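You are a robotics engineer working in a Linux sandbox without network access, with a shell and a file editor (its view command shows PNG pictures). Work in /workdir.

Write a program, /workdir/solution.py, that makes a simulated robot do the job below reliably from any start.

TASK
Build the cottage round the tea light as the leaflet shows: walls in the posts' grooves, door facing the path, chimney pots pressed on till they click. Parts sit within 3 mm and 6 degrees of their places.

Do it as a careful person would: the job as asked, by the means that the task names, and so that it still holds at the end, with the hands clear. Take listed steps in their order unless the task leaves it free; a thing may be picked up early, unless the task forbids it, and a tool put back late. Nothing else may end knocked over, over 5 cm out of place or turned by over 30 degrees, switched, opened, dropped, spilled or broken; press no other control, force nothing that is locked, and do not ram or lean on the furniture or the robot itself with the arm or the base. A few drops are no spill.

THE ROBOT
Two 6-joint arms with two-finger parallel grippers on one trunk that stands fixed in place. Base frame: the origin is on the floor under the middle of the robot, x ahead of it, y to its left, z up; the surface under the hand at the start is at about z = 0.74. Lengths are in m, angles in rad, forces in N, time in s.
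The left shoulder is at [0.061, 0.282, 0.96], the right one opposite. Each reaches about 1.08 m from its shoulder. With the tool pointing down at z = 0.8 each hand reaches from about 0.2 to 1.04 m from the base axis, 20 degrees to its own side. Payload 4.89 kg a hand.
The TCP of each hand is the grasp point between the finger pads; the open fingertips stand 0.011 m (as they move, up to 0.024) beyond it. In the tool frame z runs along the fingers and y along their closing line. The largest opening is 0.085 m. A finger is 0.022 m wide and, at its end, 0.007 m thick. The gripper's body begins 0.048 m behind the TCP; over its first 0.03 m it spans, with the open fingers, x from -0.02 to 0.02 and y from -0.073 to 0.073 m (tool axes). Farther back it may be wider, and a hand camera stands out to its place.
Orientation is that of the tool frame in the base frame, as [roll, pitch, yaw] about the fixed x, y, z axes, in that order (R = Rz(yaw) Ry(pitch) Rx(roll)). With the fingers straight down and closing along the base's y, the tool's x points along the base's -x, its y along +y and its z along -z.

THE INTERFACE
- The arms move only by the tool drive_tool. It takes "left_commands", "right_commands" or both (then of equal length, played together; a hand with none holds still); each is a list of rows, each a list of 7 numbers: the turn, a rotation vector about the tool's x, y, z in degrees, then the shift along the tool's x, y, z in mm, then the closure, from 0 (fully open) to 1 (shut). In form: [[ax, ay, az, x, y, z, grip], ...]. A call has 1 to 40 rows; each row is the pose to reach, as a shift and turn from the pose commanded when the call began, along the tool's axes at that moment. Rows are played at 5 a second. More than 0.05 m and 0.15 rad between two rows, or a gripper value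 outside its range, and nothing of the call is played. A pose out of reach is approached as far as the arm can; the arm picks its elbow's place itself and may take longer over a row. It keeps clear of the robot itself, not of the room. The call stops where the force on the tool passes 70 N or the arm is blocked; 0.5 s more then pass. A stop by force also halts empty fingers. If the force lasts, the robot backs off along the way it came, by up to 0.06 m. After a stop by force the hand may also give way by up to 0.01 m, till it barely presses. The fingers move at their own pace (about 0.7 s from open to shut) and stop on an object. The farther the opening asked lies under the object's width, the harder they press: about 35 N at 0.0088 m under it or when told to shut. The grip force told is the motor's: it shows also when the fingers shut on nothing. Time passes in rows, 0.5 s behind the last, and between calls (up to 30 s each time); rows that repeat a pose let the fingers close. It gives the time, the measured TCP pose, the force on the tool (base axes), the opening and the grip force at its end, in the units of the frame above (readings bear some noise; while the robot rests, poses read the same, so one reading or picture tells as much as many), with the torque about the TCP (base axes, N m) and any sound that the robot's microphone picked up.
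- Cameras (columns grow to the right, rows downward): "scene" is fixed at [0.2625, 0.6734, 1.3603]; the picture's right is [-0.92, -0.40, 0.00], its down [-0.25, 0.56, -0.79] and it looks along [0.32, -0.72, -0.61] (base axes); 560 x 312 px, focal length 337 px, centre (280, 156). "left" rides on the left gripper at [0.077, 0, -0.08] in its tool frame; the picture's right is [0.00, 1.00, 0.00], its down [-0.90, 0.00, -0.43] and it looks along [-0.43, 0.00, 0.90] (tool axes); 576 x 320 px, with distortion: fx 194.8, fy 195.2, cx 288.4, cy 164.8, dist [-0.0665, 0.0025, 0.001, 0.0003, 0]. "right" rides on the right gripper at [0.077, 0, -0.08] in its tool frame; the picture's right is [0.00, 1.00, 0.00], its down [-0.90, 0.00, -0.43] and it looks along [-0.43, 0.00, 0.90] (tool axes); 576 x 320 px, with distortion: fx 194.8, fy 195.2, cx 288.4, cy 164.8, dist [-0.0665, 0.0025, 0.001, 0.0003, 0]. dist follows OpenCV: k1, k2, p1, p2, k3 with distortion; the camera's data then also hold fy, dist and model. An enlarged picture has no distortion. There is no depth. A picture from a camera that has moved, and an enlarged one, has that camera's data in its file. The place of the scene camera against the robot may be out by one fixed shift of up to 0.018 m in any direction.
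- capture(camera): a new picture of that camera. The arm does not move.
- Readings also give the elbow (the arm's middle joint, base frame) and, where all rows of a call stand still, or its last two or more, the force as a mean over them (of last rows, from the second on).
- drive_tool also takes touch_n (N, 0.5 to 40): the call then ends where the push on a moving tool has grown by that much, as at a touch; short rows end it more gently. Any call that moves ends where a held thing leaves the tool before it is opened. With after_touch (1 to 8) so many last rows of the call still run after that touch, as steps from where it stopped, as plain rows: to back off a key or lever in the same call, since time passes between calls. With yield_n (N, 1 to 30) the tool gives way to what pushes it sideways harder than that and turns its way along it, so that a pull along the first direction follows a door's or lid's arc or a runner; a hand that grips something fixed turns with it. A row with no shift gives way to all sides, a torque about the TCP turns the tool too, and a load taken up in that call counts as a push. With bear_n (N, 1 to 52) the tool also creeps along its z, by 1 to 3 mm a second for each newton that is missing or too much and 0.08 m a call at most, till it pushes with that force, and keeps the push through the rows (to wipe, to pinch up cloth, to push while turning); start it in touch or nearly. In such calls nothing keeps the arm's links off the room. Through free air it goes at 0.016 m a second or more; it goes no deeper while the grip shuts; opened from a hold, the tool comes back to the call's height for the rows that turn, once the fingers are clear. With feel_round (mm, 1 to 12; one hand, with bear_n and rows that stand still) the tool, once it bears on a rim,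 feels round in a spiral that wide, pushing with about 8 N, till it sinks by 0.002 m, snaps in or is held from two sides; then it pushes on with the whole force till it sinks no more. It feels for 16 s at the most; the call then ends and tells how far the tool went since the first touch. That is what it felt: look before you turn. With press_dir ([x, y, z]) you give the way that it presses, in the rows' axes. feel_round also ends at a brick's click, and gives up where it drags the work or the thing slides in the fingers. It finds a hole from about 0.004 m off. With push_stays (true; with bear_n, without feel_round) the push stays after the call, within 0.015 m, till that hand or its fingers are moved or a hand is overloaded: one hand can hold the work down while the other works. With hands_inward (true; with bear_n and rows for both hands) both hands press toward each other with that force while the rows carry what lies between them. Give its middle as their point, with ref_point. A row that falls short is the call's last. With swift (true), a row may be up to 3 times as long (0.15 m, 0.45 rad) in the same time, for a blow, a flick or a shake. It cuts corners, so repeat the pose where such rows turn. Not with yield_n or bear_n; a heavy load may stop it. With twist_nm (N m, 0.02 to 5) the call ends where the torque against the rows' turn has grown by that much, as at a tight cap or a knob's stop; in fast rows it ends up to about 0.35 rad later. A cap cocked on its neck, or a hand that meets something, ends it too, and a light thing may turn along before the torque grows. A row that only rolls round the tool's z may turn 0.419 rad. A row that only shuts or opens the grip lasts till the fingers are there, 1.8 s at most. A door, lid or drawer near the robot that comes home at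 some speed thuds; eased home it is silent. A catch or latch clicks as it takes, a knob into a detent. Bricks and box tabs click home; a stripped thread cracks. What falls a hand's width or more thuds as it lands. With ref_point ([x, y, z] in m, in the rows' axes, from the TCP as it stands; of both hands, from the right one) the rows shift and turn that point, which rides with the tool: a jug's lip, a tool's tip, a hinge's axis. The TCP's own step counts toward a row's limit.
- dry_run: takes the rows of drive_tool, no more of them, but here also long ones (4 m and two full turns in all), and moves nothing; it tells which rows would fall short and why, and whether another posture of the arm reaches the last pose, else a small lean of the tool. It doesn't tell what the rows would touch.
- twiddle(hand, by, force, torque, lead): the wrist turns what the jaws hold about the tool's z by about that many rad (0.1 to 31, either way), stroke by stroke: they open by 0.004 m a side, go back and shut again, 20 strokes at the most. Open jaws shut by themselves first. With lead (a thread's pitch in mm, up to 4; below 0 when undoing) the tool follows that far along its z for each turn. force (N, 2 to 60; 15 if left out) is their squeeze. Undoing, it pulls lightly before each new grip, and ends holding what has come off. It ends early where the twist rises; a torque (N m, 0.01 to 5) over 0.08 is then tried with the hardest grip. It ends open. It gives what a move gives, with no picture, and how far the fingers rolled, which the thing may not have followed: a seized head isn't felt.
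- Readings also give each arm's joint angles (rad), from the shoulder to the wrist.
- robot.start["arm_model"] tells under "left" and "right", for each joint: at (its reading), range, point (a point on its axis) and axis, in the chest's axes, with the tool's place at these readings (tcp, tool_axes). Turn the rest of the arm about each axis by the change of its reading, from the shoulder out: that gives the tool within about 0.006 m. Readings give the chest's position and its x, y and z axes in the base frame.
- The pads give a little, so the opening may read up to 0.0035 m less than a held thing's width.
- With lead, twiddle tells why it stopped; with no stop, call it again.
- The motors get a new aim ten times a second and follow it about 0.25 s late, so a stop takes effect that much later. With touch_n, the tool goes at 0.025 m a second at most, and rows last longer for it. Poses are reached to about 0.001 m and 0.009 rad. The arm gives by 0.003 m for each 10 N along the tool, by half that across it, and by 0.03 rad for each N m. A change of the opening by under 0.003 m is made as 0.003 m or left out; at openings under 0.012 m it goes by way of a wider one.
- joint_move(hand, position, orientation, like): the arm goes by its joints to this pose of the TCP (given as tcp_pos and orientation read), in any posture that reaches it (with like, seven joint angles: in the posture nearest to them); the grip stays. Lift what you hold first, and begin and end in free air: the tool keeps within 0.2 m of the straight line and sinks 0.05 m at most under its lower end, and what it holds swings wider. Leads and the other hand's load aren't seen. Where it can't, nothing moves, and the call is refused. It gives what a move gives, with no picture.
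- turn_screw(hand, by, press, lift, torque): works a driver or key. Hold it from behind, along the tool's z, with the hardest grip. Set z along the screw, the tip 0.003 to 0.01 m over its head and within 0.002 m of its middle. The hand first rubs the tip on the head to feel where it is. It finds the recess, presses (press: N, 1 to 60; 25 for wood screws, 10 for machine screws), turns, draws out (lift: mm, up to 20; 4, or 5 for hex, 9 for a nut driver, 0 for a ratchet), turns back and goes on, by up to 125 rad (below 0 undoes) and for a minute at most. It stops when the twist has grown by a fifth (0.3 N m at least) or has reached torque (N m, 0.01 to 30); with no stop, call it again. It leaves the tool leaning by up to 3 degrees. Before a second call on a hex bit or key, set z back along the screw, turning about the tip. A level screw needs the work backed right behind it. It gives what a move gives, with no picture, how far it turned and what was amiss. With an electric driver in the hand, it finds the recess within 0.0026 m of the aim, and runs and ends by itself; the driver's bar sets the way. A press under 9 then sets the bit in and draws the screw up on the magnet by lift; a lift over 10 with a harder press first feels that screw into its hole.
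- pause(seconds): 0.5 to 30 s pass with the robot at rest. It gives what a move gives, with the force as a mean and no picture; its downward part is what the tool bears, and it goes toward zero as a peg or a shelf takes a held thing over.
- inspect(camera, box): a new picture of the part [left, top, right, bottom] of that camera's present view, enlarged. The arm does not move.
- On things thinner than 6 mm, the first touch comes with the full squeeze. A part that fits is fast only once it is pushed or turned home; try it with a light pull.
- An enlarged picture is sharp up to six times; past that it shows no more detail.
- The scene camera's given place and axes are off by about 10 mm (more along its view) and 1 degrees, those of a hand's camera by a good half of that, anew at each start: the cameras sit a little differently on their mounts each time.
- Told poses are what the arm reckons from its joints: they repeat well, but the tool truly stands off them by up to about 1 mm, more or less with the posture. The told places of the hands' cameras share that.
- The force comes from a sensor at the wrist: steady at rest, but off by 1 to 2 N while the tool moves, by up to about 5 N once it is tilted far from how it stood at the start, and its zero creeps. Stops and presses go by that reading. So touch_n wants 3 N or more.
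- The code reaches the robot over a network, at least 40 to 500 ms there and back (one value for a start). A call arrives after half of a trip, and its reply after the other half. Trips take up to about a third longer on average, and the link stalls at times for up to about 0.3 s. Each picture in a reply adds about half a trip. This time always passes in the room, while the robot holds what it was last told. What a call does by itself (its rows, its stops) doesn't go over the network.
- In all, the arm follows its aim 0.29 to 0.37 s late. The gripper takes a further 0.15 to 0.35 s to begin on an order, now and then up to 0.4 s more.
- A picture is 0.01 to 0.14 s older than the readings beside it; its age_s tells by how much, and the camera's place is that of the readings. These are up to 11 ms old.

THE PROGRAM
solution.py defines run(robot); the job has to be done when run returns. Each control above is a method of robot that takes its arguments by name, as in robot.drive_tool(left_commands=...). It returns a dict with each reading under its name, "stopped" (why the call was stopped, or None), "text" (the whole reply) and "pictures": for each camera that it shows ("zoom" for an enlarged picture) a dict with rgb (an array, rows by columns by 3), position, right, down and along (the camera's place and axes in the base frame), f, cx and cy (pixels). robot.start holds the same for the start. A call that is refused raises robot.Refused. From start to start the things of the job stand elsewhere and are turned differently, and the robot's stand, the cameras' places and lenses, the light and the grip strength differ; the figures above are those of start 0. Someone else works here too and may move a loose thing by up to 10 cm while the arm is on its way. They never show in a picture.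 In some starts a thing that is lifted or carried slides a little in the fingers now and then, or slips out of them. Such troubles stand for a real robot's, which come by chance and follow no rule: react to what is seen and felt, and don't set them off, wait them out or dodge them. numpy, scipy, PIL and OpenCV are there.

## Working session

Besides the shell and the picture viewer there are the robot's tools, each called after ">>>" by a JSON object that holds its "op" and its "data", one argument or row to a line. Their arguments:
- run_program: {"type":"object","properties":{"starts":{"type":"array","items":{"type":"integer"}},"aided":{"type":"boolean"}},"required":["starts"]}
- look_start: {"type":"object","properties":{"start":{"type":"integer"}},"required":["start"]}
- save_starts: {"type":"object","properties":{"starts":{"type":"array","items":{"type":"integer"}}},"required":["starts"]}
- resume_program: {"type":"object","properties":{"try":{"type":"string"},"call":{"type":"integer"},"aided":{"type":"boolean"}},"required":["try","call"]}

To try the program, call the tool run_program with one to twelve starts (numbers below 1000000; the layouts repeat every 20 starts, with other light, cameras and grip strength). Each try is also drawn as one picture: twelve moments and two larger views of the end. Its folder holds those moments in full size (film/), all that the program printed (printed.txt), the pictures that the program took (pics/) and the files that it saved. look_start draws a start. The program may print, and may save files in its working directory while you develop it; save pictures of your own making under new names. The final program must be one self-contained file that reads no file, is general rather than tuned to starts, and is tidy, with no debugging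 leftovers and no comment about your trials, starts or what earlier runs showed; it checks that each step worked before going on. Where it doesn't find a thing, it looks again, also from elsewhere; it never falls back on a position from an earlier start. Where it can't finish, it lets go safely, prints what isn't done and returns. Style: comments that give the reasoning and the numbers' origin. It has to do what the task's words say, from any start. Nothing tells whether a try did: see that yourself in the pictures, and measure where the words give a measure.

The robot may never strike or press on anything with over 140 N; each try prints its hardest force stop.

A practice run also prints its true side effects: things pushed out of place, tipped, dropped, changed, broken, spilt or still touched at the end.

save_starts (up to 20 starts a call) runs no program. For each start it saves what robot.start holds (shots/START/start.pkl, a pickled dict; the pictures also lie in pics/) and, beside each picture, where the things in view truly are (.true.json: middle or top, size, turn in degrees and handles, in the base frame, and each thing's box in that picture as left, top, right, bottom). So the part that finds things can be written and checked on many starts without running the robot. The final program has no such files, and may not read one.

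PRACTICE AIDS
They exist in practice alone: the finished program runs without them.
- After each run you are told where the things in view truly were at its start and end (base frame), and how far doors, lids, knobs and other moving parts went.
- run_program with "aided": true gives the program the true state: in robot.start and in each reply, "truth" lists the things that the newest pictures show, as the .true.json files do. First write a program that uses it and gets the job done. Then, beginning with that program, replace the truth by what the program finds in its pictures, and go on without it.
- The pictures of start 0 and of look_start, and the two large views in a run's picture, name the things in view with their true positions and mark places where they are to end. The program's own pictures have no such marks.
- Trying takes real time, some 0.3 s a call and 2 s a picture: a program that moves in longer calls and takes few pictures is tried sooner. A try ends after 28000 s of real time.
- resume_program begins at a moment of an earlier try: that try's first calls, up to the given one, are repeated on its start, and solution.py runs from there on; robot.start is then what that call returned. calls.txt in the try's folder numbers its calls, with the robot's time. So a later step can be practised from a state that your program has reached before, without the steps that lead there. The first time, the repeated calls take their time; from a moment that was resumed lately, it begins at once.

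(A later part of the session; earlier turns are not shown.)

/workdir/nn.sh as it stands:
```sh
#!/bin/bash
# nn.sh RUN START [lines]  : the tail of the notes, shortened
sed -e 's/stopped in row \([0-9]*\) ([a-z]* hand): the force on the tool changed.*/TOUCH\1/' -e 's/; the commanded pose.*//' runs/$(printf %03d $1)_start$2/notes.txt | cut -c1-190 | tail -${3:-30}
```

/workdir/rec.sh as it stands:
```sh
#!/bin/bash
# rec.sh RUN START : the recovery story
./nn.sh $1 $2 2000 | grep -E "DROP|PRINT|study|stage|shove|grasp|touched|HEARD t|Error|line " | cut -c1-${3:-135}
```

>>> {"op": "run_program", "data": {
  "starts": [24,27,28,29,30,31,33,34,35,54,56,57]
}}

```text
start 24: the program ran to its end; ended at 1135 s after 527 calls; force stops 0; side effects: none; picture: runs/021_start24/film.png
truly, at the start (base frame, m): battery tea light middle [0.769, -0.316, 0.769], turned 109.0 degrees; grooved corner post middle [0.53, -0.18, 0.796], turned -90.0 degrees; grooved corner post middle [0.588, -0.18, 0.796], turned 0.0 degrees; grooved corner post middle [0.646, -0.18, 0.796], turned -180.0 degrees; grooved corner post middle [0.704, -0.18, 0.796], turned -90.0 degrees; plain wall middle [0.665, 0.118, 0.788], turned -90.0 degrees; window wall middle [0.51, 0.118, 0.788], turned -90.0 degrees; window wall middle [0.73, 0.118, 0.788], turned -90.0 degrees; door wall middle [0.585, 0.118, 0.788], turned -90.0 degrees; cottage roof middle [0.694, 0.296, 0.787], turned 78.0 degrees; fir tree middle [0.69, -0.362, 0.786], turned 30.0 degrees; chimney pot middle [0.676, -0.223, 0.762], turned 65.0 degrees; chimney pot middle [0.487, -0.266, 0.762], turned 11.0 degrees; cottage base middle [0.62, -0.04, 0.761], turned -90.0 degrees; blue plug middle [0.556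, -0.579, 0.747], turned -1.0 degrees; cottage project board middle [0.62, -0.04, 0.751], turned -90.0 degrees
truly, at the end (base frame, m): battery tea light middle [0.642, -0.037, 0.784], turned 93.0 degrees; grooved corner post middle [0.606, -0.084, 0.799], turned 0.0 degrees; grooved corner post middle [0.604, 0.008, 0.799], turned -89.0 degrees; grooved corner post middle [0.682, -0.083, 0.799], turned 91.0 degrees; grooved corner post middle [0.68, 0.009, 0.799], turned -179.0 degrees; plain wall middle [0.681, -0.037, 0.803], turned -90.0 degrees; window wall middle [0.644, -0.084, 0.803], turned 1.0 degrees; window wall middle [0.643, 0.008, 0.803], turned 1.0 degrees; door wall middle [0.605, -0.038, 0.803], turned 90.0 degrees; cottage roof middle [0.644, -0.038, 0.871], turned 91.0 degrees; fir tree middle [0.69, -0.359, 0.786], turned 30.0 degrees; chimney pot middle [0.565, -0.137, 0.76], turned -19.0 degrees; chimney pot middle [0.688, -0.037, 0.909], turned 12.0 degrees; cottage base middle [0.617, -0.038, 0.761], turned -89.0 degrees; cottage project board middle [0.617, -0.038, 0.751], turned -89.0 degrees; red plug middle [0.496, -0.569, 0.747], turned -1.0 degrees
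un
    _run(_REC[0])
    ~~~~^^^^^^^^^
  File "solution.py", line 2353, in run
    build(room)
    ~~~~~^^^^^^
  File "solution.py", line 2345, in build
    put(room, pot, pot_seat)
    ~~~^^^^^^^^^^^^^^^^^^^^^
  File "solution.py", line 2195, in put
    seat, landmarks = locate(part)
                      ~~~~~~^^^^^^
  File "solution.py", line 2337, in pot_seat
    mind_roof(room, roof, pots)
    ~~~~~~~~~^^^^^^^^^^^^^^^^^^
  File "solution.py", line 2315, in mind_roof
    print(trouble)
    ~~~~~^^^^^^^^^
  File "solution.py", line 2403, in print
    if 'trying again' not in a[0] or not DROPS: _print(*a)
       ^^^^^^^^^^^^^^^^^^^^^^^^^^
TypeError: argument of type 'Gone' is not iterable

calls 527 t 1134 cpu 226

start 27: the program ran to its end; ended at 704 s after 423 calls; force stops 0; side effects: none; picture: runs/021_start27/film.png
truly, at the start (base frame, m): battery tea light middle [0.739, -0.236, 0.769], turned -76.0 degrees; grooved corner post middle [0.73, -0.18, 0.796], turned -90.0 degrees; grooved corner post middle [0.788, -0.18, 0.796], turned 0.0 degrees; grooved corner post middle [0.846, -0.18, 0.796], turned -180.0 degrees; grooved corner post middle [0.904, -0.18, 0.796], turned -90.0 degrees; plain wall middle [0.865, 0.118, 0.788], turned -90.0 degrees; window wall middle [0.71, 0.118, 0.788], turned -90.0 degrees; window wall middle [0.93, 0.118, 0.788], turned -90.0 degrees; door wall middle [0.785, 0.118, 0.788], turned -90.0 degrees; cottage roof middle [0.778, 0.289, 0.787], turned 140.0 degrees; fir tree middle [0.742, -0.31, 0.786], turned -50.0 degrees; chimney pot middle [0.65, -0.275, 0.751], turned -8.0 degrees; chimney pot middle [0.67, -0.314, 0.762], turned 140.0 degrees; red plug middle [0.696, -0.569, 0.747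], turned -1.0 degrees; blue plug middle [0.756, -0.579, 0.747], turned -1.0 degrees
truly, at the end (base frame, m): battery tea light middle [0.845, -0.04, 0.784], turned -98.0 degrees; grooved corner post middle [0.807, -0.086, 0.799], turned 0.0 degrees; grooved corner post middle [0.807, 0.006, 0.799], turned -89.0 degrees; grooved corner post middle [0.883, -0.086, 0.799], turned 90.0 degrees; grooved corner post middle [0.883, 0.006, 0.799], turned 180.0 degrees; plain wall middle [0.883, -0.04, 0.803], turned -90.0 degrees; window wall middle [0.845, -0.087, 0.803], turned 0.0 degrees; window wall middle [0.846, 0.006, 0.803], turned 0.0 degrees; door wall middle [0.807, -0.04, 0.803], turned -90.0 degrees; cottage roof middle [0.846, -0.04, 0.871], turned 90.0 degrees; fir tree middle [0.751, -0.086, 0.791], turned -134.0 degrees; chimney pot middle [0.89, -0.04, 0.909], turned 7.0 degrees; chimney pot middle [0.802, -0.04, 0.909], turned 140.0 degrees; cottage base middle [0.819, -0.04, 0.761], turned -90.0 degrees; cottage project board middle [0.82, -0.04, 0.751], turned -90.0 degrees; red plug middle [0.696, -0.569, 0.747], turned -1.0 degrees
The cottage is built.
calls 423 t 704 cpu 79

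start 28: the program ran to its end; ended at 1481 s after 669 calls; force stops 0; side effects: none; picture: runs/021_start28/film.png
truly, at the start (base frame, m): battery tea light middle [0.616, -0.162, 0.769], turned 135.0 degrees; grooved corner post middle [0.63, -0.08, 0.796], turned -90.0 degrees; grooved corner post middle [0.688, -0.08, 0.796], turned 0.0 degrees; grooved corner post middle [0.746, -0.08, 0.796], turned -180.0 degrees; grooved corner post middle [0.804, -0.08, 0.796], turned -90.0 degrees; plain wall middle [0.765, 0.218, 0.788], turned -90.0 degrees; window wall middle [0.61, 0.218, 0.788], turned -90.0 degrees; window wall middle [0.83, 0.218, 0.788], turned -90.0 degrees; door wall middle [0.685, 0.218, 0.788], turned -90.0 degrees; cottage roof middle [0.762, 0.367, 0.787], turned 28.0 degrees; fir tree middle [0.828, -0.148, 0.786], turned 40.0 degrees; chimney pot middle [0.519, -0.14, 0.751], turned -99.0 degrees; chimney pot middle [0.638, -0.335, 0.751], turned -97.0 degrees; cottage base middle [0.72, 0.06, 0.761], turned -90.0 degrees; cottage project board middle [0.72, 0.06, 0.751], turned -90.0 degrees; red plug middle [0.596, -0.469, 0.747], turned -1.0 degrees
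truly, at the end (base frame, m): battery tea light middle [0.745, 0.06, 0.784], turned 140.0 degrees; grooved corner post middle [0.708, 0.014, 0.799], turned 0.0 degrees; grooved corner post middle [0.708, 0.106, 0.799], turned -90.0 degrees; grooved corner post middle [0.784, 0.014, 0.799], turned 89.0 degrees; grooved corner post middle [0.784, 0.106, 0.799], turned -180.0 degrees; plain wall middle [0.784, 0.06, 0.803], turned 90.0 degrees; window wall middle [0.746, 0.014, 0.803], turned 1.0 degrees; window wall middle [0.746, 0.106, 0.803], turned 0.0 degrees; door wall middle [0.708, 0.06, 0.803], turned 90.0 degrees; cottage roof middle [0.746, 0.061, 0.871], turned -90.0 degrees; fir tree middle [0.652, 0.014, 0.791], turned 0.0 degrees; chimney pot middle [0.79, 0.06, 0.909], turned 0.0 degrees; chimney pot middle [0.702, 0.061, 0.909], turned 11.0 degrees; cottage base middle [0.72, 0.06, 0.761], turned -90.0 degrees; cottage project board middle [0.72, 0.06, 0.751], turned -90.0 degrees; red plug middle [0.596, -0.469, 0.747], turned -1.0 degrees
The cottage is built.
calls 669 t 1480 cpu 274

start 29: the program ran to its end; ended at 1170 s after 563 calls; force stops 0; side effects: none; picture: runs/021_start29/film.png
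truly, at the start (base frame, m): battery tea light middle [0.824, -0.391, 0.769], turned -71.0 degrees; grooved corner post middle [0.63, -0.23, 0.796], turned -90.0 degrees; grooved corner post middle [0.688, -0.23, 0.796], turned 0.0 degrees; grooved corner post middle [0.746, -0.23, 0.796], turned -180.0 degrees; grooved corner post middle [0.804, -0.23, 0.796], turned -90.0 degrees; plain wall middle [0.765, 0.068, 0.788], turned -90.0 degrees; window wall middle [0.61, 0.068, 0.788], turned -90.0 degrees; window wall middle [0.83, 0.068, 0.788], turned -90.0 degrees; door wall middle [0.685, 0.068, 0.788], turned -90.0 degrees; cottage roof middle [0.651, 0.238, 0.787], turned 36.0 degrees; fir tree middle [0.575, -0.184, 0.786], turned 137.0 degrees; chimney pot middle [0.54, -0.245, 0.749], turned -91.0 degrees; chimney pot middle [0.685, -0.424, 0.762], turned -145.0 degrees; red plug middle [0.596, -0.619, 0.747], turned -1.0 degrees; blue plug middle [0.656, -0.629, 0.747], turned -1.0 degrees; black plug middle [0.626, -0.694, 0.747], turned -1.0 degrees
truly, at the end (base frame, m): battery tea light middle [0.745, -0.09, 0.784], turned -70.0 degrees; grooved corner post middle [0.707, -0.136, 0.799], turned -1.0 degrees; grooved corner post middle [0.707, -0.044, 0.799], turned -92.0 degrees; grooved corner post middle [0.783, -0.136, 0.799], turned 90.0 degrees; grooved corner post middle [0.783, -0.044, 0.799], turned 180.0 degrees; plain wall middle [0.783, -0.09, 0.803], turned 90.0 degrees; window wall middle [0.744, -0.137, 0.803], turned 0.0 degrees; window wall middle [0.745, -0.044, 0.803], turned 0.0 degrees; door wall middle [0.707, -0.09, 0.803], turned 90.0 degrees; cottage roof middle [0.745, -0.09, 0.871], turned 90.0 degrees; fir tree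 middle [0.651, -0.136, 0.791], turned 137.0 degrees; chimney pot middle [0.789, -0.091, 0.909], turned -135.0 degrees; chimney pot middle [0.701, -0.09, 0.909], turned -145.0 degrees; cottage base middle [0.719, -0.09, 0.761], turned -90.0 degrees; cottage project board middle [0.72, -0.09, 0.751], turned -90.0 degrees; red plug middle [0.596, -0.619, 0.747], turned -1.0 degrees
The cottage is built.
calls 563 t 1170 cpu 191

start 30: the program ran to its end; ended at 729 s after 404 calls; force stops 0; side effects: none; picture: runs/021_start30/film.png
truly, at the start (base frame, m): battery tea light middle [0.819, -0.266, 0.769], turned 118.0 degrees; grooved corner post middle [0.63, -0.13, 0.796], turned -90.0 degrees; grooved corner post middle [0.688, -0.13, 0.796], turned 0.0 degrees; grooved corner post middle [0.746, -0.13, 0.796], turned -180.0 degrees; grooved corner post middle [0.804, -0.13, 0.796], turned -90.0 degrees; plain wall middle [0.765, 0.168, 0.788], turned -90.0 degrees; window wall middle [0.61, 0.168, 0.788], turned -90.0 degrees; window wall middle [0.83, 0.168, 0.788], turned -90.0 degrees; door wall middle [0.685, 0.168, 0.788], turned -90.0 degrees; cottage roof middle [0.713, 0.29, 0.787], turned 93.0 degrees; fir tree middle [0.579, -0.227, 0.786], turned -42.0 degrees; chimney pot middle [0.697, -0.255, 0.762], turned 178.0 degrees; chimney pot middle [0.841, 0.031, 0.762], turned -82.0 degrees; cottage base middle [0.72, 0.01, 0.761], turned -90.0 degrees; cottage project board middle [0.72, 0.01, 0.751], turned -90.0 degrees
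truly, at the end (base frame, m): battery tea light middle [0.745, 0.01, 0.784], turned 116.0 degrees; grooved corner post middle [0.707, -0.036, 0.799], turned 0.0 degrees; grooved corner post middle [0.707, 0.056, 0.799], turned -90.0 degrees; grooved corner post middle [0.783, -0.036, 0.799], turned 90.0 degrees; grooved corner post middle [0.783, 0.056, 0.799], turned 180.0 degrees; plain wall middle [0.784, 0.009, 0.803], turned -90.0 degrees; window wall middle [0.745, -0.036, 0.803], turned -180.0 degrees; window wall middle [0.746, 0.055, 0.803], turned 0.0 degrees; door wall middle [0.707, 0.01, 0.803], turned -90.0 degrees; cottage roof middle [0.745, 0.009, 0.871], turned 90.0 degrees; fir tree middle [0.651, -0.036, 0.791], turned -44.0 degrees; chimney pot middle [0.789, 0.009, 0.909], turned 178.0 degrees; chimney pot middle [0.701, 0.009, 0.909], turned -95.0 degrees; cottage base middle [0.719, 0.01, 0.761], turned -90.0 degrees; cottage project board middle [0.72, 0.01, 0.751], turned -90.0 degrees; folded blue t-shirt middle [0.68, 0.55, 0.771], turned -89.0 degrees
The cottage is built.
calls 404 t 729 cpu 123

start 31: the program ran to its end; ended at 1272 s after 601 calls; force stops 0; side effects: none; picture: runs/021_start31/film.png
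truly, at the start (base frame, m): battery tea light middle [0.844, -0.355, 0.769], turned -98.0 degrees; grooved corner post middle [0.68, -0.23, 0.796], turned -90.0 degrees; grooved corner post middle [0.738, -0.23, 0.796], turned 0.0 degrees; grooved corner post middle [0.796, -0.23, 0.796], turned -180.0 degrees; grooved corner post middle [0.854, -0.23, 0.796], turned -90.0 degrees; plain wall middle [0.815, 0.068, 0.788], turned -90.0 degrees; window wall middle [0.66, 0.068, 0.788], turned -90.0 degrees; window wall middle [0.88, 0.068, 0.788], turned -90.0 degrees; door wall middle [0.735, 0.068, 0.788], turned -90.0 degrees; cottage roof middle [0.759, 0.243, 0.787], turned -144.0 degrees; fir tree middle [0.54, -0.179, 0.751], turned 171.0 degrees; chimney pot middle [0.757, -0.336, 0.762], turned 45.0 degrees; chimney pot middle [0.593, -0.434, 0.749], turned -106.0 degrees; red plug middle [0.646, -0.619, 0.747], turned -1.0 degrees; cottage base middle [0.77, -0.09, 0.761], turned -90.0 degrees; blue plug middle [0.706, -0.629, 0.747], turned -1.0 degrees
truly, at the end (base frame, m): battery tea light middle [0.796, -0.089, 0.784], turned -101.0 degrees; grooved corner post middle [0.757, -0.136, 0.799], turned 0.0 degrees; grooved corner post middle [0.757, -0.044, 0.799], turned -90.0 degrees; grooved corner post middle [0.833, -0.136, 0.799], turned 90.0 degrees; grooved corner post middle [0.833, -0.044, 0.799], turned 180.0 degrees; plain wall middle [0.833, -0.09, 0.803], turned -90.0 degrees; window wall middle [0.796, -0.136, 0.803], turned 180.0 degrees; window wall middle [0.795, -0.044, 0.803], turned 0.0 degrees; door wall middle [0.757, -0.09, 0.803], turned 90.0 degrees; cottage roof middle [0.796, -0.089, 0.871], turned 90.0 degrees;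 fir tree middle [0.701, -0.136, 0.791], turned -149.0 degrees; chimney pot middle [0.752, -0.089, 0.909], turned 47.0 degrees; chimney pot middle [0.84, -0.09, 0.909], turned -180.0 degrees; cottage base middle [0.769, -0.09, 0.761], turned -90.0 degrees; cottage project board middle [0.77, -0.09, 0.751], turned -90.0 degrees; red plug middle [0.646, -0.619, 0.747], turned -1.0 degrees
The cottage is built.
calls 601 t 1272 cpu 212

start 33: the program ran to its end; ended at 1604 s after 725 calls; force stops 0; side effects: none; picture: runs/021_start33/film.png
truly, at the start (base frame, m): battery tea light middle [0.544, -0.039, 0.758], turned 116.0 degrees; grooved corner post middle [0.63, -0.08, 0.796], turned -90.0 degrees; grooved corner post middle [0.688, -0.08, 0.796], turned 0.0 degrees; grooved corner post middle [0.746, -0.08, 0.796], turned -180.0 degrees; grooved corner post middle [0.804, -0.08, 0.796], turned -90.0 degrees; plain wall middle [0.765, 0.218, 0.788], turned -90.0 degrees; window wall middle [0.61, 0.218, 0.788], turned -90.0 degrees; window wall middle [0.83, 0.218, 0.788], turned -90.0 degrees; door wall middle [0.685, 0.218, 0.788], turned -90.0 degrees; cottage roof middle [0.732, 0.37, 0.787], turned 137.0 degrees; fir tree middle [0.623, -0.181, 0.786], turned 7.0 degrees; chimney pot middle [0.595, -0.062, 0.762], turned -42.0 degrees; chimney pot middle [0.53, -0.153, 0.749], turned 62.0 degrees; cottage base middle [0.72, 0.06, 0.761], turned -90.0 degrees; cottage project board middle [0.72, 0.06, 0.751], turned -90.0 degrees; folded blue t-shirt middle [0.68, 0.6, 0.771], turned -89.0 degrees
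truly, at the end (base frame, m): battery tea light middle [0.745, 0.061, 0.784], turned 114.0 degrees; grooved corner post middle [0.707, 0.014, 0.799], turned 0.0 degrees; grooved corner post middle [0.707, 0.106, 0.799], turned -90.0 degrees; grooved corner post middle [0.783, 0.014, 0.799], turned 90.0 degrees; grooved corner post middle [0.783, 0.106, 0.799], turned -179.0 degrees; plain wall middle [0.783, 0.06, 0.803], turned -90.0 degrees; window wall middle [0.746, 0.014, 0.803], turned 0.0 degrees; window wall middle [0.745, 0.106, 0.803], turned 1.0 degrees; door wall middle [0.707, 0.059, 0.803], turned 90.0 degrees; cottage roof middle [0.745, 0.06, 0.871], turned 90.0 degrees; fir tree middle [0.651, 0.014, 0.791], turned 1.0 degrees; chimney pot middle [0.701, 0.06, 0.909], turned -43.0 degrees; chimney pot middle [0.789, 0.06, 0.909], turned 30.0 degrees; cottage base middle [0.719, 0.06, 0.761], turned -90.0 degrees; cottage project board middle [0.72, 0.06, 0.751], turned -90.0 degrees; red plug middle [0.596, -0.469, 0.747], turned -1.0 degrees
the right camera finds no place to look from; looking elsewhere
the right camera finds no place to look from; looking elsewhere
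the right camera finds no place to look from; looking elsewhere
The cottage is built.
calls 725 t 1603 cpu 239

start 34: the program ran to its end; ended at 2873 s after 1036 calls; force stops 0; side effects: none; picture: runs/021_start34/film.png
truly, at the start (base frame, m): battery tea light middle [0.546, -0.483, 0.765], turned 169.0 degrees; grooved corner post middle [0.58, -0.23, 0.796], turned -90.0 degrees; grooved corner post middle [0.638, -0.23, 0.796], turned 0.0 degrees; grooved corner post middle [0.696, -0.23, 0.796], turned -180.0 degrees; grooved corner post middle [0.754, -0.23, 0.796], turned -90.0 degrees; plain wall middle [0.715, 0.068, 0.788], turned -90.0 degrees; window wall middle [0.56, 0.068, 0.788], turned -90.0 degrees; window wall middle [0.78, 0.068, 0.788], turned -90.0 degrees; door wall middle [0.635, 0.068, 0.788], turned -90.0 degrees; cottage roof middle [0.593, 0.238, 0.787], turned 8.0 degrees; fir tree middle [0.649, -0.332, 0.786], turned -104.0 degrees; chimney pot middle [0.47, -0.377, 0.751], turned -131.0 degrees; chimney pot middle [0.602, -0.5, 0.751], turned 72.0 degrees; cottage base middle [0.67, -0.09, 0.761], turned -90.0 degrees; cottage project board middle [0.67, -0.09, 0.751], turned -90.0 degrees; red plug middle [0.546, -0.619, 0.747], turned -1.0 degrees
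truly, at the end (base frame, m): battery tea light middle [0.696, -0.089, 0.784], turned -156.0 degrees; grooved corner post middle [0.657, -0.135, 0.799], turned -2.0 degrees; grooved corner post middle [0.657, -0.043, 0.799], turned -89.0 degrees; grooved corner post middle [0.733, -0.135, 0.799], turned 90.0 degrees; grooved corner post middle [0.733, -0.043, 0.799], turned 179.0 degrees; plain wall middle [0.733, -0.089, 0.803], turned -90.0 degrees; window wall middle [0.573, -0.409, 0.753], turned 0.0 degrees; window wall middle [0.694, -0.043, 0.803], turned 0.0 degrees; door wall middle [0.657, -0.09, 0.803], turned -90.0 degrees; cottage roof middle [0.695, -0.09, 0.871], turned -90.0 degrees; fir tree middle [0.601, -0.136, 0.791], turned -95.0 degrees; chimney pot middle [0.739, -0.089, 0.909], turned -130.0 degrees; chimney pot middle [0.651, -0.09, 0.909], turned -15.0 degrees; cottage base middle [0.669, -0.089, 0.761], turned -90.0 degrees; cottage project board middle [0.67, -0.09, 0.751], turned -90.0 degrees; red plug middle [0.546, -0.619, 0.747], turned -1.0 degrees
The cottage is built.
calls 1036 t 2872 cpu 783

start 35: the program ran to its end; ended at 1306 s after 473 calls; force stops 0; side effects: none; picture: runs/021_start35/film.png
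truly, at the start (base frame, m): battery tea light middle [0.5, -0.371, 0.764], turned -73.0 degrees; grooved corner post middle [0.58, -0.18, 0.796], turned -90.0 degrees; grooved corner post middle [0.638, -0.18, 0.796], turned 0.0 degrees; grooved corner post middle [0.696, -0.18, 0.796], turned -180.0 degrees; grooved corner post middle [0.754, -0.18, 0.796], turned -90.0 degrees; plain wall middle [0.715, 0.118, 0.788], turned -90.0 degrees; window wall middle [0.56, 0.118, 0.788], turned -90.0 degrees; window wall middle [0.78, 0.118, 0.788], turned -90.0 degrees; door wall middle [0.635, 0.118, 0.788], turned -90.0 degrees; cottage roof middle [0.646, 0.257, 0.787], turned 142.0 degrees; fir tree middle [0.795, -0.347, 0.786], turned 2.0 degrees; chimney pot middle [0.653, -0.277, 0.762], turned 99.0 degrees; chimney pot middle [0.764, -0.301, 0.762], turned -19.0 degrees; blue plug middle [0.606, -0.579, 0.747], turned -1.0 degrees; red plug middle [0.546, -0.569, 0.747], turned -1.0 degrees; cottage base middle [0.67, -0.04, 0.761], turned -90.0 degrees
truly, at the end (base frame, m): battery tea light middle [0.697, -0.041, 0.784], turned -72.0 degrees; grooved corner post middle [0.659, -0.087, 0.799], turned 0.0 degrees; grooved corner post middle [0.658, 0.006, 0.799], turned -90.0 degrees; grooved corner post middle [0.735, -0.086, 0.799], turned 90.0 degrees; grooved corner post middle [0.735, 0.005, 0.799], turned 180.0 degrees; plain wall middle [0.735, -0.04, 0.803], turned -90.0 degrees; window wall middle [0.696, -0.087, 0.803], turned 1.0 degrees; window wall middle [0.731, 0.078, 0.763], turned -80.0 degrees; door wall middle [0.658, -0.039, 0.803], turned -89.0 degrees; cottage roof middle [0.646, 0.257, 0.787], turned 142.0 degrees; fir tree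 middle [0.795, -0.347, 0.786], turned 2.0 degrees; chimney pot middle [0.653, -0.277, 0.762], turned 99.0 degrees; chimney pot middle [0.764, -0.301, 0.762], turned -19.0 degrees; cottage base middle [0.671, -0.041, 0.761], turned -90.0 degrees; cottage project board middle [0.67, -0.04, 0.751], turned -90.0 degrees; red plug middle [0.546, -0.569, 0.747], turned -1.0 degrees
Not finished: the window wall could not be put in its place. Not in place: window wall, roof, chimney pot, chimney pot, fir tree.
calls 473 t 1305 cpu 716

start 54: the program ran to its end; ended at 1141 s after 446 calls; force stops 0; side effects: none; picture: runs/021_start54/film.png
truly, at the start (base frame, m): battery tea light middle [0.546, -0.483, 0.765], turned 169.0 degrees; grooved corner post middle [0.58, -0.23, 0.796], turned -90.0 degrees; grooved corner post middle [0.638, -0.23, 0.796], turned 0.0 degrees; grooved corner post middle [0.696, -0.23, 0.796], turned -180.0 degrees; grooved corner post middle [0.754, -0.23, 0.796], turned -90.0 degrees; plain wall middle [0.715, 0.068, 0.788], turned -90.0 degrees; window wall middle [0.56, 0.068, 0.788], turned -90.0 degrees; window wall middle [0.78, 0.068, 0.788], turned -90.0 degrees; door wall middle [0.635, 0.068, 0.788], turned -90.0 degrees; cottage roof middle [0.593, 0.238, 0.787], turned 8.0 degrees; fir tree middle [0.649, -0.332, 0.786], turned -104.0 degrees; chimney pot middle [0.47, -0.377, 0.751], turned -131.0 degrees; chimney pot middle [0.602, -0.5, 0.751], turned 72.0 degrees; cottage base middle [0.67, -0.09, 0.761], turned -90.0 degrees; cottage project board middle [0.67, -0.09, 0.751], turned -90.0 degrees; red plug middle [0.546, -0.619, 0.747], turned -1.0 degrees
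truly, at the end (base frame, m): battery tea light middle [0.695, -0.089, 0.784], turned -128.0 degrees; grooved corner post middle [0.658, -0.136, 0.799], turned 0.0 degrees; grooved corner post middle [0.658, -0.044, 0.799], turned -89.0 degrees; grooved corner post middle [0.734, -0.135, 0.799], turned 90.0 degrees; grooved corner post middle [0.734, -0.043, 0.799], turned -180.0 degrees; plain wall middle [0.735, -0.089, 0.803], turned -90.0 degrees; window wall middle [0.697, -0.135, 0.803], turned 1.0 degrees; window wall middle [0.696, -0.043, 0.803], turned 0.0 degrees; door wall middle [0.659, -0.09, 0.803], turned -90.0 degrees; cottage roof middle [0.696, -0.089, 0.871], turned 90.0 degrees; fir tree middle [0.649, -0.332, 0.786], turned -104.0 degrees; chimney pot middle [0.684, -0.19, 0.76], turned -101.0 degrees; chimney pot middle [0.602, -0.5, 0.751], turned 72.0 degrees; cottage base middle [0.67, -0.089, 0.761], turned -90.0 degrees; cottage project board middle [0.67, -0.09, 0.751], turned -90.0 degrees; folded blue t-shirt middle [0.63, 0.451, 0.771], turned -89.0 degrees
Not finished: the chimney pot could not be put in its place. Not in place: chimney pot, chimney pot, fir tree.
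calls 446 t 1141 cpu 912

start 56: the program ran to its end; ended at 1377 s after 529 calls; force stops 0; side effects: none; picture: runs/021_start56/film.png
truly, at the start (base frame, m): battery tea light middle [0.827, -0.346, 0.769], turned 82.0 degrees; grooved corner post middle [0.63, -0.18, 0.796], turned -90.0 degrees; grooved corner post middle [0.688, -0.18, 0.796], turned 0.0 degrees; grooved corner post middle [0.746, -0.18, 0.796], turned -180.0 degrees; grooved corner post middle [0.804, -0.18, 0.796], turned -90.0 degrees; plain wall middle [0.765, 0.118, 0.788], turned -90.0 degrees; window wall middle [0.61, 0.118, 0.788], turned -90.0 degrees; window wall middle [0.83, 0.118, 0.788], turned -90.0 degrees; door wall middle [0.685, 0.118, 0.788], turned -90.0 degrees; cottage roof middle [0.617, 0.283, 0.787], turned 117.0 degrees; fir tree middle [0.637, -0.296, 0.786], turned -125.0 degrees; chimney pot middle [0.556, -0.12, 0.751], turned 114.0 degrees; chimney pot middle [0.604, -0.449, 0.751], turned -76.0 degrees; cottage base middle [0.72, -0.04, 0.761], turned -90.0 degrees; cottage project board middle [0.72, -0.04, 0.751], turned -90.0 degrees; red plug middle [0.596, -0.569, 0.747], turned -1.0 degrees
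truly, at the end (base frame, m): battery tea light middle [0.745, -0.04, 0.784], turned 97.0 degrees; grooved corner post middle [0.708, -0.086, 0.799], turned 0.0 degrees; grooved corner post middle [0.708, 0.006, 0.799], turned -90.0 degrees; grooved corner post middle [0.784, -0.086, 0.799], turned 90.0 degrees; grooved corner post middle [0.784, 0.006, 0.799], turned -179.0 degrees; plain wall middle [0.784, -0.04, 0.803], turned -89.0 degrees; window wall middle [0.747, -0.086, 0.803], turned 0.0 degrees; window wall middle [0.746, 0.006, 0.803], turned -1.0 degrees; door wall middle [0.708, -0.039, 0.803], turned -90.0 degrees; cottage roof middle [0.746, -0.04, 0.871], turned 90.0 degrees; fir tree middle [0.637, -0.296, 0.786], turned -125.0 degrees; chimney pot middle [0.663, 0.242, 0.76], turned 1.0 degrees; chimney pot middle [0.604, -0.449, 0.751], turned -76.0 degrees; cottage base middle [0.72, -0.04, 0.761], turned -90.0 degrees; cottage project board middle [0.72, -0.04, 0.751], turned -90.0 degrees; red plug middle [0.596, -0.569, 0.747], turned -1.0 degrees
Not finished: the chimney pot could not be put in its place. Not in place: chimney pot, chimney pot, fir tree.
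calls 529 t 1377 cpu 445

start 57: the program ran to its end; ended at 986 s after 480 calls; force stops 0; side effects: none; picture: runs/021_start57/film.png
truly, at the start (base frame, m): battery tea light middle [0.606, -0.333, 0.765], turned -121.0 degrees; grooved corner post middle [0.53, -0.08, 0.796], turned -90.0 degrees; grooved corner post middle [0.588, -0.08, 0.796], turned 0.0 degrees; grooved corner post middle [0.646, -0.08, 0.796], turned -180.0 degrees; grooved corner post middle [0.704, -0.08, 0.796], turned -90.0 degrees; plain wall middle [0.665, 0.218, 0.788], turned -90.0 degrees; window wall middle [0.51, 0.218, 0.788], turned -90.0 degrees; window wall middle [0.73, 0.218, 0.788], turned -90.0 degrees; door wall middle [0.585, 0.218, 0.788], turned -90.0 degrees; cottage roof middle [0.505, 0.361, 0.787], turned -29.0 degrees; fir tree middle [0.48, -0.386, 0.751], turned -8.0 degrees; chimney pot middle [0.608, -0.198, 0.762], turned -43.0 degrees; chimney pot middle [0.557, -0.34, 0.751], turned -120.0 degrees; cottage base middle [0.62, 0.06, 0.761], turned -90.0 degrees; cottage project board middle [0.62, 0.06, 0.751], turned -90.0 degrees; cottage leaflet middle [0.871, 0.06, 0.873], turned -90.0 degrees
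truly, at the end (base frame, m): battery tea light middle [0.645, 0.061, 0.784], turned -132.0 degrees; grooved corner post middle [0.607, 0.014, 0.799], turned -1.0 degrees; grooved corner post middle [0.607, 0.106, 0.799], turned -90.0 degrees; grooved corner post middle [0.683, 0.014, 0.799], turned 90.0 degrees; grooved corner post middle [0.683, 0.106, 0.799], turned -179.0 degrees; plain wall middle [0.683, 0.061, 0.803], turned -89.0 degrees; window wall middle [0.646, 0.014, 0.803], turned 0.0 degrees; window wall middle [0.645, 0.106, 0.803], turned 0.0 degrees; door wall middle [0.608, 0.06, 0.803], turned -90.0 degrees; cottage roof middle [0.646, 0.06, 0.871], turned -90.0 degrees; fir tree middle [0.551, 0.014, 0.791], turned 104.0 degrees; chimney pot middle [0.602, 0.06, 0.909], turned -52.0 degrees; chimney pot middle [0.69, 0.06, 0.909], turned -138.0 degrees; cottage base middle [0.619, 0.06, 0.761], turned -90.0 degrees; cottage project board middle [0.62, 0.06, 0.751], turned -90.0 degrees; red plug middle [0.496, -0.469, 0.747], turned -1.0 degrees
The cottage is built.
calls 480 t 985 cpu 136
```

```bash
cd /workdir; sed -i "s/if 'trying again' not in a\[0\]/if 'trying again' not in str(a[0])/" dev.py; for s in 24 34; do echo == $s; ./rec.sh 21 $s 150 | tail -n +6 | head -90; done
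```

```text
== 24
[57 136s] grasp tea light right 14.3m 59.0m 0.0m [-0.0, -0.0, 1.06] [0.0, 0.0, 15.0]
[66 168s] PRINT the tea light slipped out of the fingers; trying again
[74 187s] study tea light <[150.2, -273.8, -15.3] yaw 0.0 tilt 0.2> 0.89 99 inf
[74 187s] grasp tea light right 0.12 59.0m 0.0m [0.0, -0.0, 45.01] [0.0, 0.0, 45.0]
[96 237s] grasp post right 0.70 40.0m 0.0m [0.0, 0.0, 90.36] [0.0, 0.0, -0.0]m
[114 270s] grasp post right 0.68 40.0m 0.0m [0.0, 0.0, 90.14] [0.0, 0.0, -0.0]m
[120 286s] INJECTED DROP post 3
[121 288s] PRINT the post slipped out of the fingers; trying again
[129 306s] study post <[25.5, -139.9, -2.9] yaw -179.7 tilt 0.4> 0.86 103 31.29
[129 306s] grasp post right 1.58 40.0m 0.0m [0.0, 0.0, 0.31] [-0.0, -0.0, -90.0]
[147 342s] grasp post right 0.69 40.0m 0.0m [0.0, 0.0, 90.35] [0.0, 0.0, 0.0]
[178 396s] grasp post right 0.62 40.0m 0.0m [0.0, 0.0, -0.16] [0.0, 0.0, 90.0]
[204 446s] grasp plain wall left 0.42 26.0m 0.0m [-0.09, 0.09, -90.01] [0.0, 0.0, -89.63]
[211 461s] INJECTED DROP plain wall 2
[212 464s] PRINT the plain wall slipped out of the fingers; trying again
[220 481s] study plain wall <[-36.5, 134.2, 30.0] yaw 90.7 tilt 113.9> 0.60 11 22.37
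[223 493s] study plain wall <[-42.1, 131.0, 14.4] yaw 90.4 tilt 109.6> 0.68 43 65.40
[225 501s] study plain wall <[36.6, 130.7, -13.1] yaw 89.9 tilt 70.8> 0.82 92 inf
[229 541s] grasp window wall left 0.70 26.0m 0.0m [0.18, -0.18, -90.11] [0.0, 0.0, 0.14]
[251 585s] grasp window wall left 0.76 26.0m 0.0m [0.34, -0.34, -89.95] [0.0, 0.0, 0.18]
[279 642s] grasp door wall left 0.38 26.0m 0.0m [-0.04, 0.04, -90.06] [0.0, 0.0, -89.46]
[282 649s] PRINT the door wall has moved; trying again
[290 667s] study door wall <[-34.0, 157.0, -15.2] yaw 90.0 tilt 4.7> 0.90 82 23.41
[292 672s] grasp door wall left 2.11 26.0m 0.0m [-3.88, -3.55, 89.99] [0.0, 0.0, 90.48]
[370 795s] PRINT the door wall does not go into its place; trying again
[382 826s] study door wall <[-67.4, 273.5, -13.0] yaw 90.4 tilt 89.4> 0.88 114 44.59
[384 833s] grasp door wall left 13.87 85.0m 28.0m [0.16, -45.0, 0.37] [68.52, 0.61, -165.42]
[413 887s] grasp plain wall left 9.88 85.0m 28.0m [0.01, -33.83, -0.11] [56.98, 0.23, -170.29]
[417 900s] PRINT the plain wall has moved; trying again
[424 917s] study plain wall <[31.8, 133.0, -13.6] yaw 91.6 tilt 83.9> 0.60 11 inf
[427 929s] study plain wall <[31.4, 133.4, -12.6] yaw 91.4 tilt 80.7> 0.68 57 inf
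[429 937s] study plain wall <[31.7, 133.0, -13.7] yaw 90.7 tilt 78.8> 0.72 105 inf
[433 949s] grasp plain wall right 12.87 85.0m 22.0m [0.85, -52.34, 0.36] [-0.15, 26.5, 0.65]
[459 999s] grasp roof left 47.8m 36.0m 0.0m [-0.0, 0.0, -11.9] [0.0, 0.0, -0.0]m
[481 1040s] grasp chimney pot right 0.97 40.0m 0.0m [-0.0, 0.0, 14.99] [0.0, 0.0, 15.7]
[508 1090s] grasp chimney pot right 0.97 40.0m 0.0m [0.0, -0.0, 3.86] [0.0, 0.0, 15.7]
[515 1107s] INJECTED DROP chimney pot 6
[516 1110s] HEARD thud
[516 1110s] PRINT the chimney pot slipped out of the fingers; trying again
[524 1128s] study chimney pot <[-59.0, -107.5, -6.2] yaw -18.8 tilt 88.3> 0.74 64 inf
[527 1134s] PRINT the roof does not seem to sit in its place
  File "solution.py", line 2313, in mind_roof
  File "solution.py", line 2087, in confirm
  File "solution.py", line 2407, in run
  File "solution.py", line 2353, in run
  File "solution.py", line 2345, in build
  File "solution.py", line 2195, in put
  File "solution.py", line 2337, in pot_seat
  File "solution.py", line 2315, in mind_roof
  File "solution.py", line 2403, in print
    if 'trying again' not in a[0] or not DROPS: _print(*a)
TypeError: argument of type 'Gone' is not iterable
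== 34
[56 130s] grasp tea light right 1.41 59.0m 0.0m [12.82, 12.95, -88.76] [-3.67, -13.68, -29.85]
[64 156s] INJECTED DROP tea light 7
[65 162s] PRINT the tea light slipped out of the fingers; trying again
[77 191s] study tea light <[-99.7, -183.5, -14.7] yaw -0.0 tilt 0.3> 0.90 102 inf
[77 191s] grasp tea light right 0.19 59.0m 0.0m [-0.0, 0.0, 60.0] [0.0, 0.0, 45.0]
[96 228s] grasp post right 0.72 40.0m 0.0m [0.0, 0.0, 90.3] [0.0, 0.0, -0.0]m
[104 246s] PRINT the post slipped out of the fingers; trying again
[112 263s] study post <[80.2, -107.8, -4.8] yaw -105.7 tilt 0.1> 0.86 149 55.55
[112 263s] grasp post right 1.51 40.0m 0.0m [-0.0, -0.0, -15.72] [-0.0, -0.0, -90.0]
[134 306s] grasp post right 0.71 40.0m 0.0m [0.0, 0.0, 90.06] [0.0, 0.0, -0.0]m
[153 343s] grasp post right 0.72 40.0m 0.0m [0.0, 0.0, 90.3] [0.0, 0.0, 0.0]
[174 381s] grasp post right 0.64 40.0m 0.0m [0.0, 0.0, -0.1] [0.0, 0.0, 90.0]
[181 397s] INJECTED DROP post 6
[182 400s] PRINT the post slipped out of the fingers; trying again
[190 416s] study post <[-70.3, -112.7, -5.0] yaw -61.2 tilt 0.1> 0.90 154 57.03
[190 416s] grasp post right 1.12 40.0m 0.0m [-0.0, -0.0, -61.32] [0.0, 0.0, 0.0]
[217 474s] grasp plain wall left 0.41 26.0m 0.0m [0.11, -0.11, -89.96] [-0.0, -0.0, -90.1]
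[224 489s] INJECTED DROP plain wall 4
[225 492s] HEARD thud
[225 492s] PRINT the plain wall slipped out of the fingers; trying again
[234 515s] study plain wall <[38.8, -3.6, 52.7] yaw 69.8 tilt 134.0> 0.86 98 inf
[239 557s] grasp window wall left 1.61 26.0m 22.0m [0.34, -0.34, -90.03] [0.0, 0.0, 0.13]
[262 599s] grasp window wall left 0.78 26.0m 0.0m [0.47, -0.47, -89.93] [0.0, 0.0, -0.09]
[298 673s] study post <[63.8, -46.5, 0.8] yaw 90.5 tilt 4.2> 0.80 80 34.07
[298 673s] grasp post right 5.34 40.0m 0.0m [4.05, 26.41, 1.46] [0.0, 26.5, -0.0]
[311 700s] PRINT the post can't be made out in the hand; trying again
[323 730s] study post <[93.0, -236.9, -5.8] yaw 90.0 tilt 90.2> 0.89 168 21.65
[323 730s] stage post right 1.33 40.0m <[-105.0, -288.0, -6.0] yaw 0.0 tilt 90.0>
[342 790s] study post <[-105.8, -286.4, -6.3] yaw 0.3 tilt 89.7> 0.78 129 10.48
[345 807s] study post <[-105.8, -286.4, -6.0] yaw 0.2 tilt 90.0> 0.79 221 23.07
[345 807s] grasp post right 9.24 40.0m 0.0m [41.24, 41.42, -82.71] [-0.0, -37.0, -0.0]
[359 848s] PRINT the post can't be made out in the hand; trying again
[371 878s] study post <[94.5, -239.6, -6.1] yaw 74.1 tilt 90.2> 0.88 162 1.64
[374 894s] study post <[94.5, -239.6, -5.9] yaw 90.7 tilt 90.3> 0.86 251 30.80
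[374 894s] stage post right 1.34 40.0m <[-105.0, -288.0, -6.0] yaw 0.0 tilt 90.0>
[393 960s] study post <[-103.9, -288.0, -6.2] yaw -0.1 tilt 89.6> 0.78 133 5.25
[396 976s] study post <[-103.9, -288.0, -6.0] yaw -0.1 tilt 89.9> 0.79 218 12.96
[396 976s] grasp post right 10.65 40.0m 0.0m [41.43, 41.31, -83.09] [-0.0, -37.0, -0.0]
[410 1016s] PRINT the post can't be made out in the hand; trying again
[422 1044s] study post <[43.3, -234.9, -4.0] yaw 121.4 tilt 90.0> 0.74 97 5.07
[425 1059s] study post <[19.9, -307.4, -2.1] yaw 162.5 tilt 90.2> 0.77 169 21.97
[425 1059s] grasp post right 10.22 40.0m 0.0m [-28.35, 38.73, 68.44] [-0.0, -45.0, -0.0]
[431 1085s] touched 3.4m [-0.5, -0.3, 1.1]
[432 1087s] PRINT the fingers met something on their way down to the post; trying again
[440 1105s] study post <[43.9, -235.7, -1.7] yaw 163.2 tilt 90.1> 0.76 124 19.44
[440 1105s] grasp post right 13.38 40.0m 0.0m [41.98, 30.69, -101.35] [-0.0, -45.0, -0.0]
[517 1229s] PRINT the post does not go into its place; trying again
[529 1256s] study post <[80.3, -243.0, -4.7] yaw -178.5 tilt 0.1> 0.88 87 64.60
[529 1256s] grasp post right 2.27 40.0m 0.0m [0.0, 0.0, 91.53] [0.0, 0.0, -0.0]m
[549 1301s] PRINT a post was not seen standing in its socket; trying again
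[557 1320s] study door wall <[-35.3, 158.5, -14.8] yaw 90.0 tilt 0.1> 0.88 88 30.27
[559 1327s] grasp door wall left 0.35 26.0m 0.0m [-0.0, 0.0, -90.0] [0.0, 0.0, -89.87]
[583 1371s] PRINT the plain wall lies where the hands can't take it; trying again
[591 1419s] study plain wall <[59.2, -208.7, -13.0] yaw 152.9 tilt 89.8> 0.61 15 inf
[594 1432s] study plain wall <[11.2, -267.3, -12.7] yaw 152.9 tilt 90.2> 0.60 18 59.17
[596 1442s] study plain wall <[11.2, -267.3, -12.9] yaw -27.2 tilt 90.1> 0.64 42 89.79
[598 1452s] study plain wall <[44.9, -201.4, -13.0] yaw 152.9 tilt 89.9> 0.64 49 109.98
[603 1471s] stage plain wall right 3.78 85.0m <[-105.0, -283.0, -13.0] yaw 180.0 tilt 90.0>
[623 1539s] study plain wall <[-104.9, -282.0, -12.9] yaw 179.6 tilt 89.9> 0.56 3 22.61
[626 1552s] study plain wall <[-89.4, -356.1, -13.1] yaw 179.7 tilt 90.2> 0.57 8 70.31
[628 1562s] study plain wall <[-89.5, -356.1, -13.2] yaw 179.6 tilt 90.0> 0.54 -5 91.82
[630 1574s] study plain wall <[-89.4, -356.1, -13.2] yaw -0.4 tilt 90.0> 0.56 5 76.93
[634 1591s] study plain wall <[-89.5, -356.2, -13.3] yaw -0.4 tilt 89.9> 0.63 20 inf
[637 1604s] study plain wall <[-89.1, -282.2, -13.2] yaw -0.3 tilt 90.1> 0.59 19 63.52
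[639 1613s] study plain wall <[-89.1, -282.1, -13.2] yaw -0.3 tilt 89.9> 0.57 10 79.85
[641 1624s] study plain wall <[-89.1, -282.1, -13.2] yaw -0.3 tilt 89.9> 0.58 21 122.97
[645 1640s] study plain wall <[-89.6, -356.5, -15.4] yaw -0.4 tilt 80.3> 0.53 -5 3.95
[648 1652s] study plain wall <[-89.5, -356.0, -13.1] yaw -0.3 tilt 90.1> 0.61 23 inf
[650 1661s] study plain wall <[-89.5, -356.0, -13.2] yaw -0.5 tilt 89.9> 0.57 12 83.85
[652 1672s] study plain wall <[-89.5, -356.0, -13.1] yaw -0.4 tilt 89.9> 0.59 28 114.11
[658 1692s] study plain wall <[-89.5, -356.2, -13.0] yaw -0.3 tilt 90.2> 0.61 20 inf
[660 1700s] study plain wall <[-89.5, -356.1, -13.0] yaw -0.1 tilt 90.2> 0.57 12 81.24
[663 1716s] study plain wall <[-89.2, -282.2, -13.1] yaw 179.7 tilt 90.1> 0.56 7 100.45
[665 1727s] study plain wall <[-89.6, -356.2, -13.2] yaw -0.3 tilt 89.9> 0.56 8 42.84
[669 1744s] study plain wall <[-113.6, -282.3, -13.5] yaw 179.9 tilt 89.9> 0.55 0 12.03
[672 1756s] study plain wall <[-89.2, -282.4, -13.2] yaw -0.3 tilt 90.0> 0.60 21 62.58
[674 1766s] study plain wall <[-89.7, -356.4, -13.2] yaw 179.6 tilt 90.0> 0.56 9 85.12
[676 1776s] study plain wall <[-89.7, -356.4, -13.2] yaw -0.4 tilt 89.9> 0.58 22 110.31
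[680 1791s] study plain wall <[-89.1, -282.3, -12.8] yaw 179.7 tilt 90.1> 0.63 19 inf
[683 1803s] study plain wall <[-89.1, -282.3, -12.9] yaw 179.7 tilt 90.1> 0.61 24 inf
[685 1812s] study plain wall <[-89.2, -282.2, -13.1] yaw 179.7 tilt 89.9> 0.58 15 78.39
[687 1822s] study plain wall <[-89.5, -356.2, -13.0] yaw -0.3 tilt 90.1> 0.59 31 118.01
[693 1842s] study plain wall <[-89.2, -282.3, -13.3] yaw 179.6 tilt 90.0> 0.63 23 inf
[695 1850s] study plain wall <[-89.8, -356.2, -13.2] yaw 179.5 tilt 89.8> 0.63 36 inf
[698 1864s] study plain wall <[-89.7, -356.2, -13.1] yaw 179.7 tilt 90.1> 0.59 22 105.75
[700 1875s] study plain wall <[-89.2, -282.2, -13.3] yaw -0.3 tilt 89.9> 0.59 33 102.80
[706 1895s] study plain wall <[-89.1, -282.1, -13.2] yaw 179.7 tilt 89.9> 0.63 23 inf
[708 1902s] study plain wall <[-89.2, -282.0, -13.1] yaw 179.8 tilt 89.9> 0.61 25 inf
[711 1916s] study plain wall <[-89.1, -282.1, -13.0] yaw 179.7 tilt 90.2> 0.58 18 82.44
[713 1926s] study plain wall <[-89.5, -356.1, -13.3] yaw -0.3 tilt 89.9> 0.59 29 119.25
```

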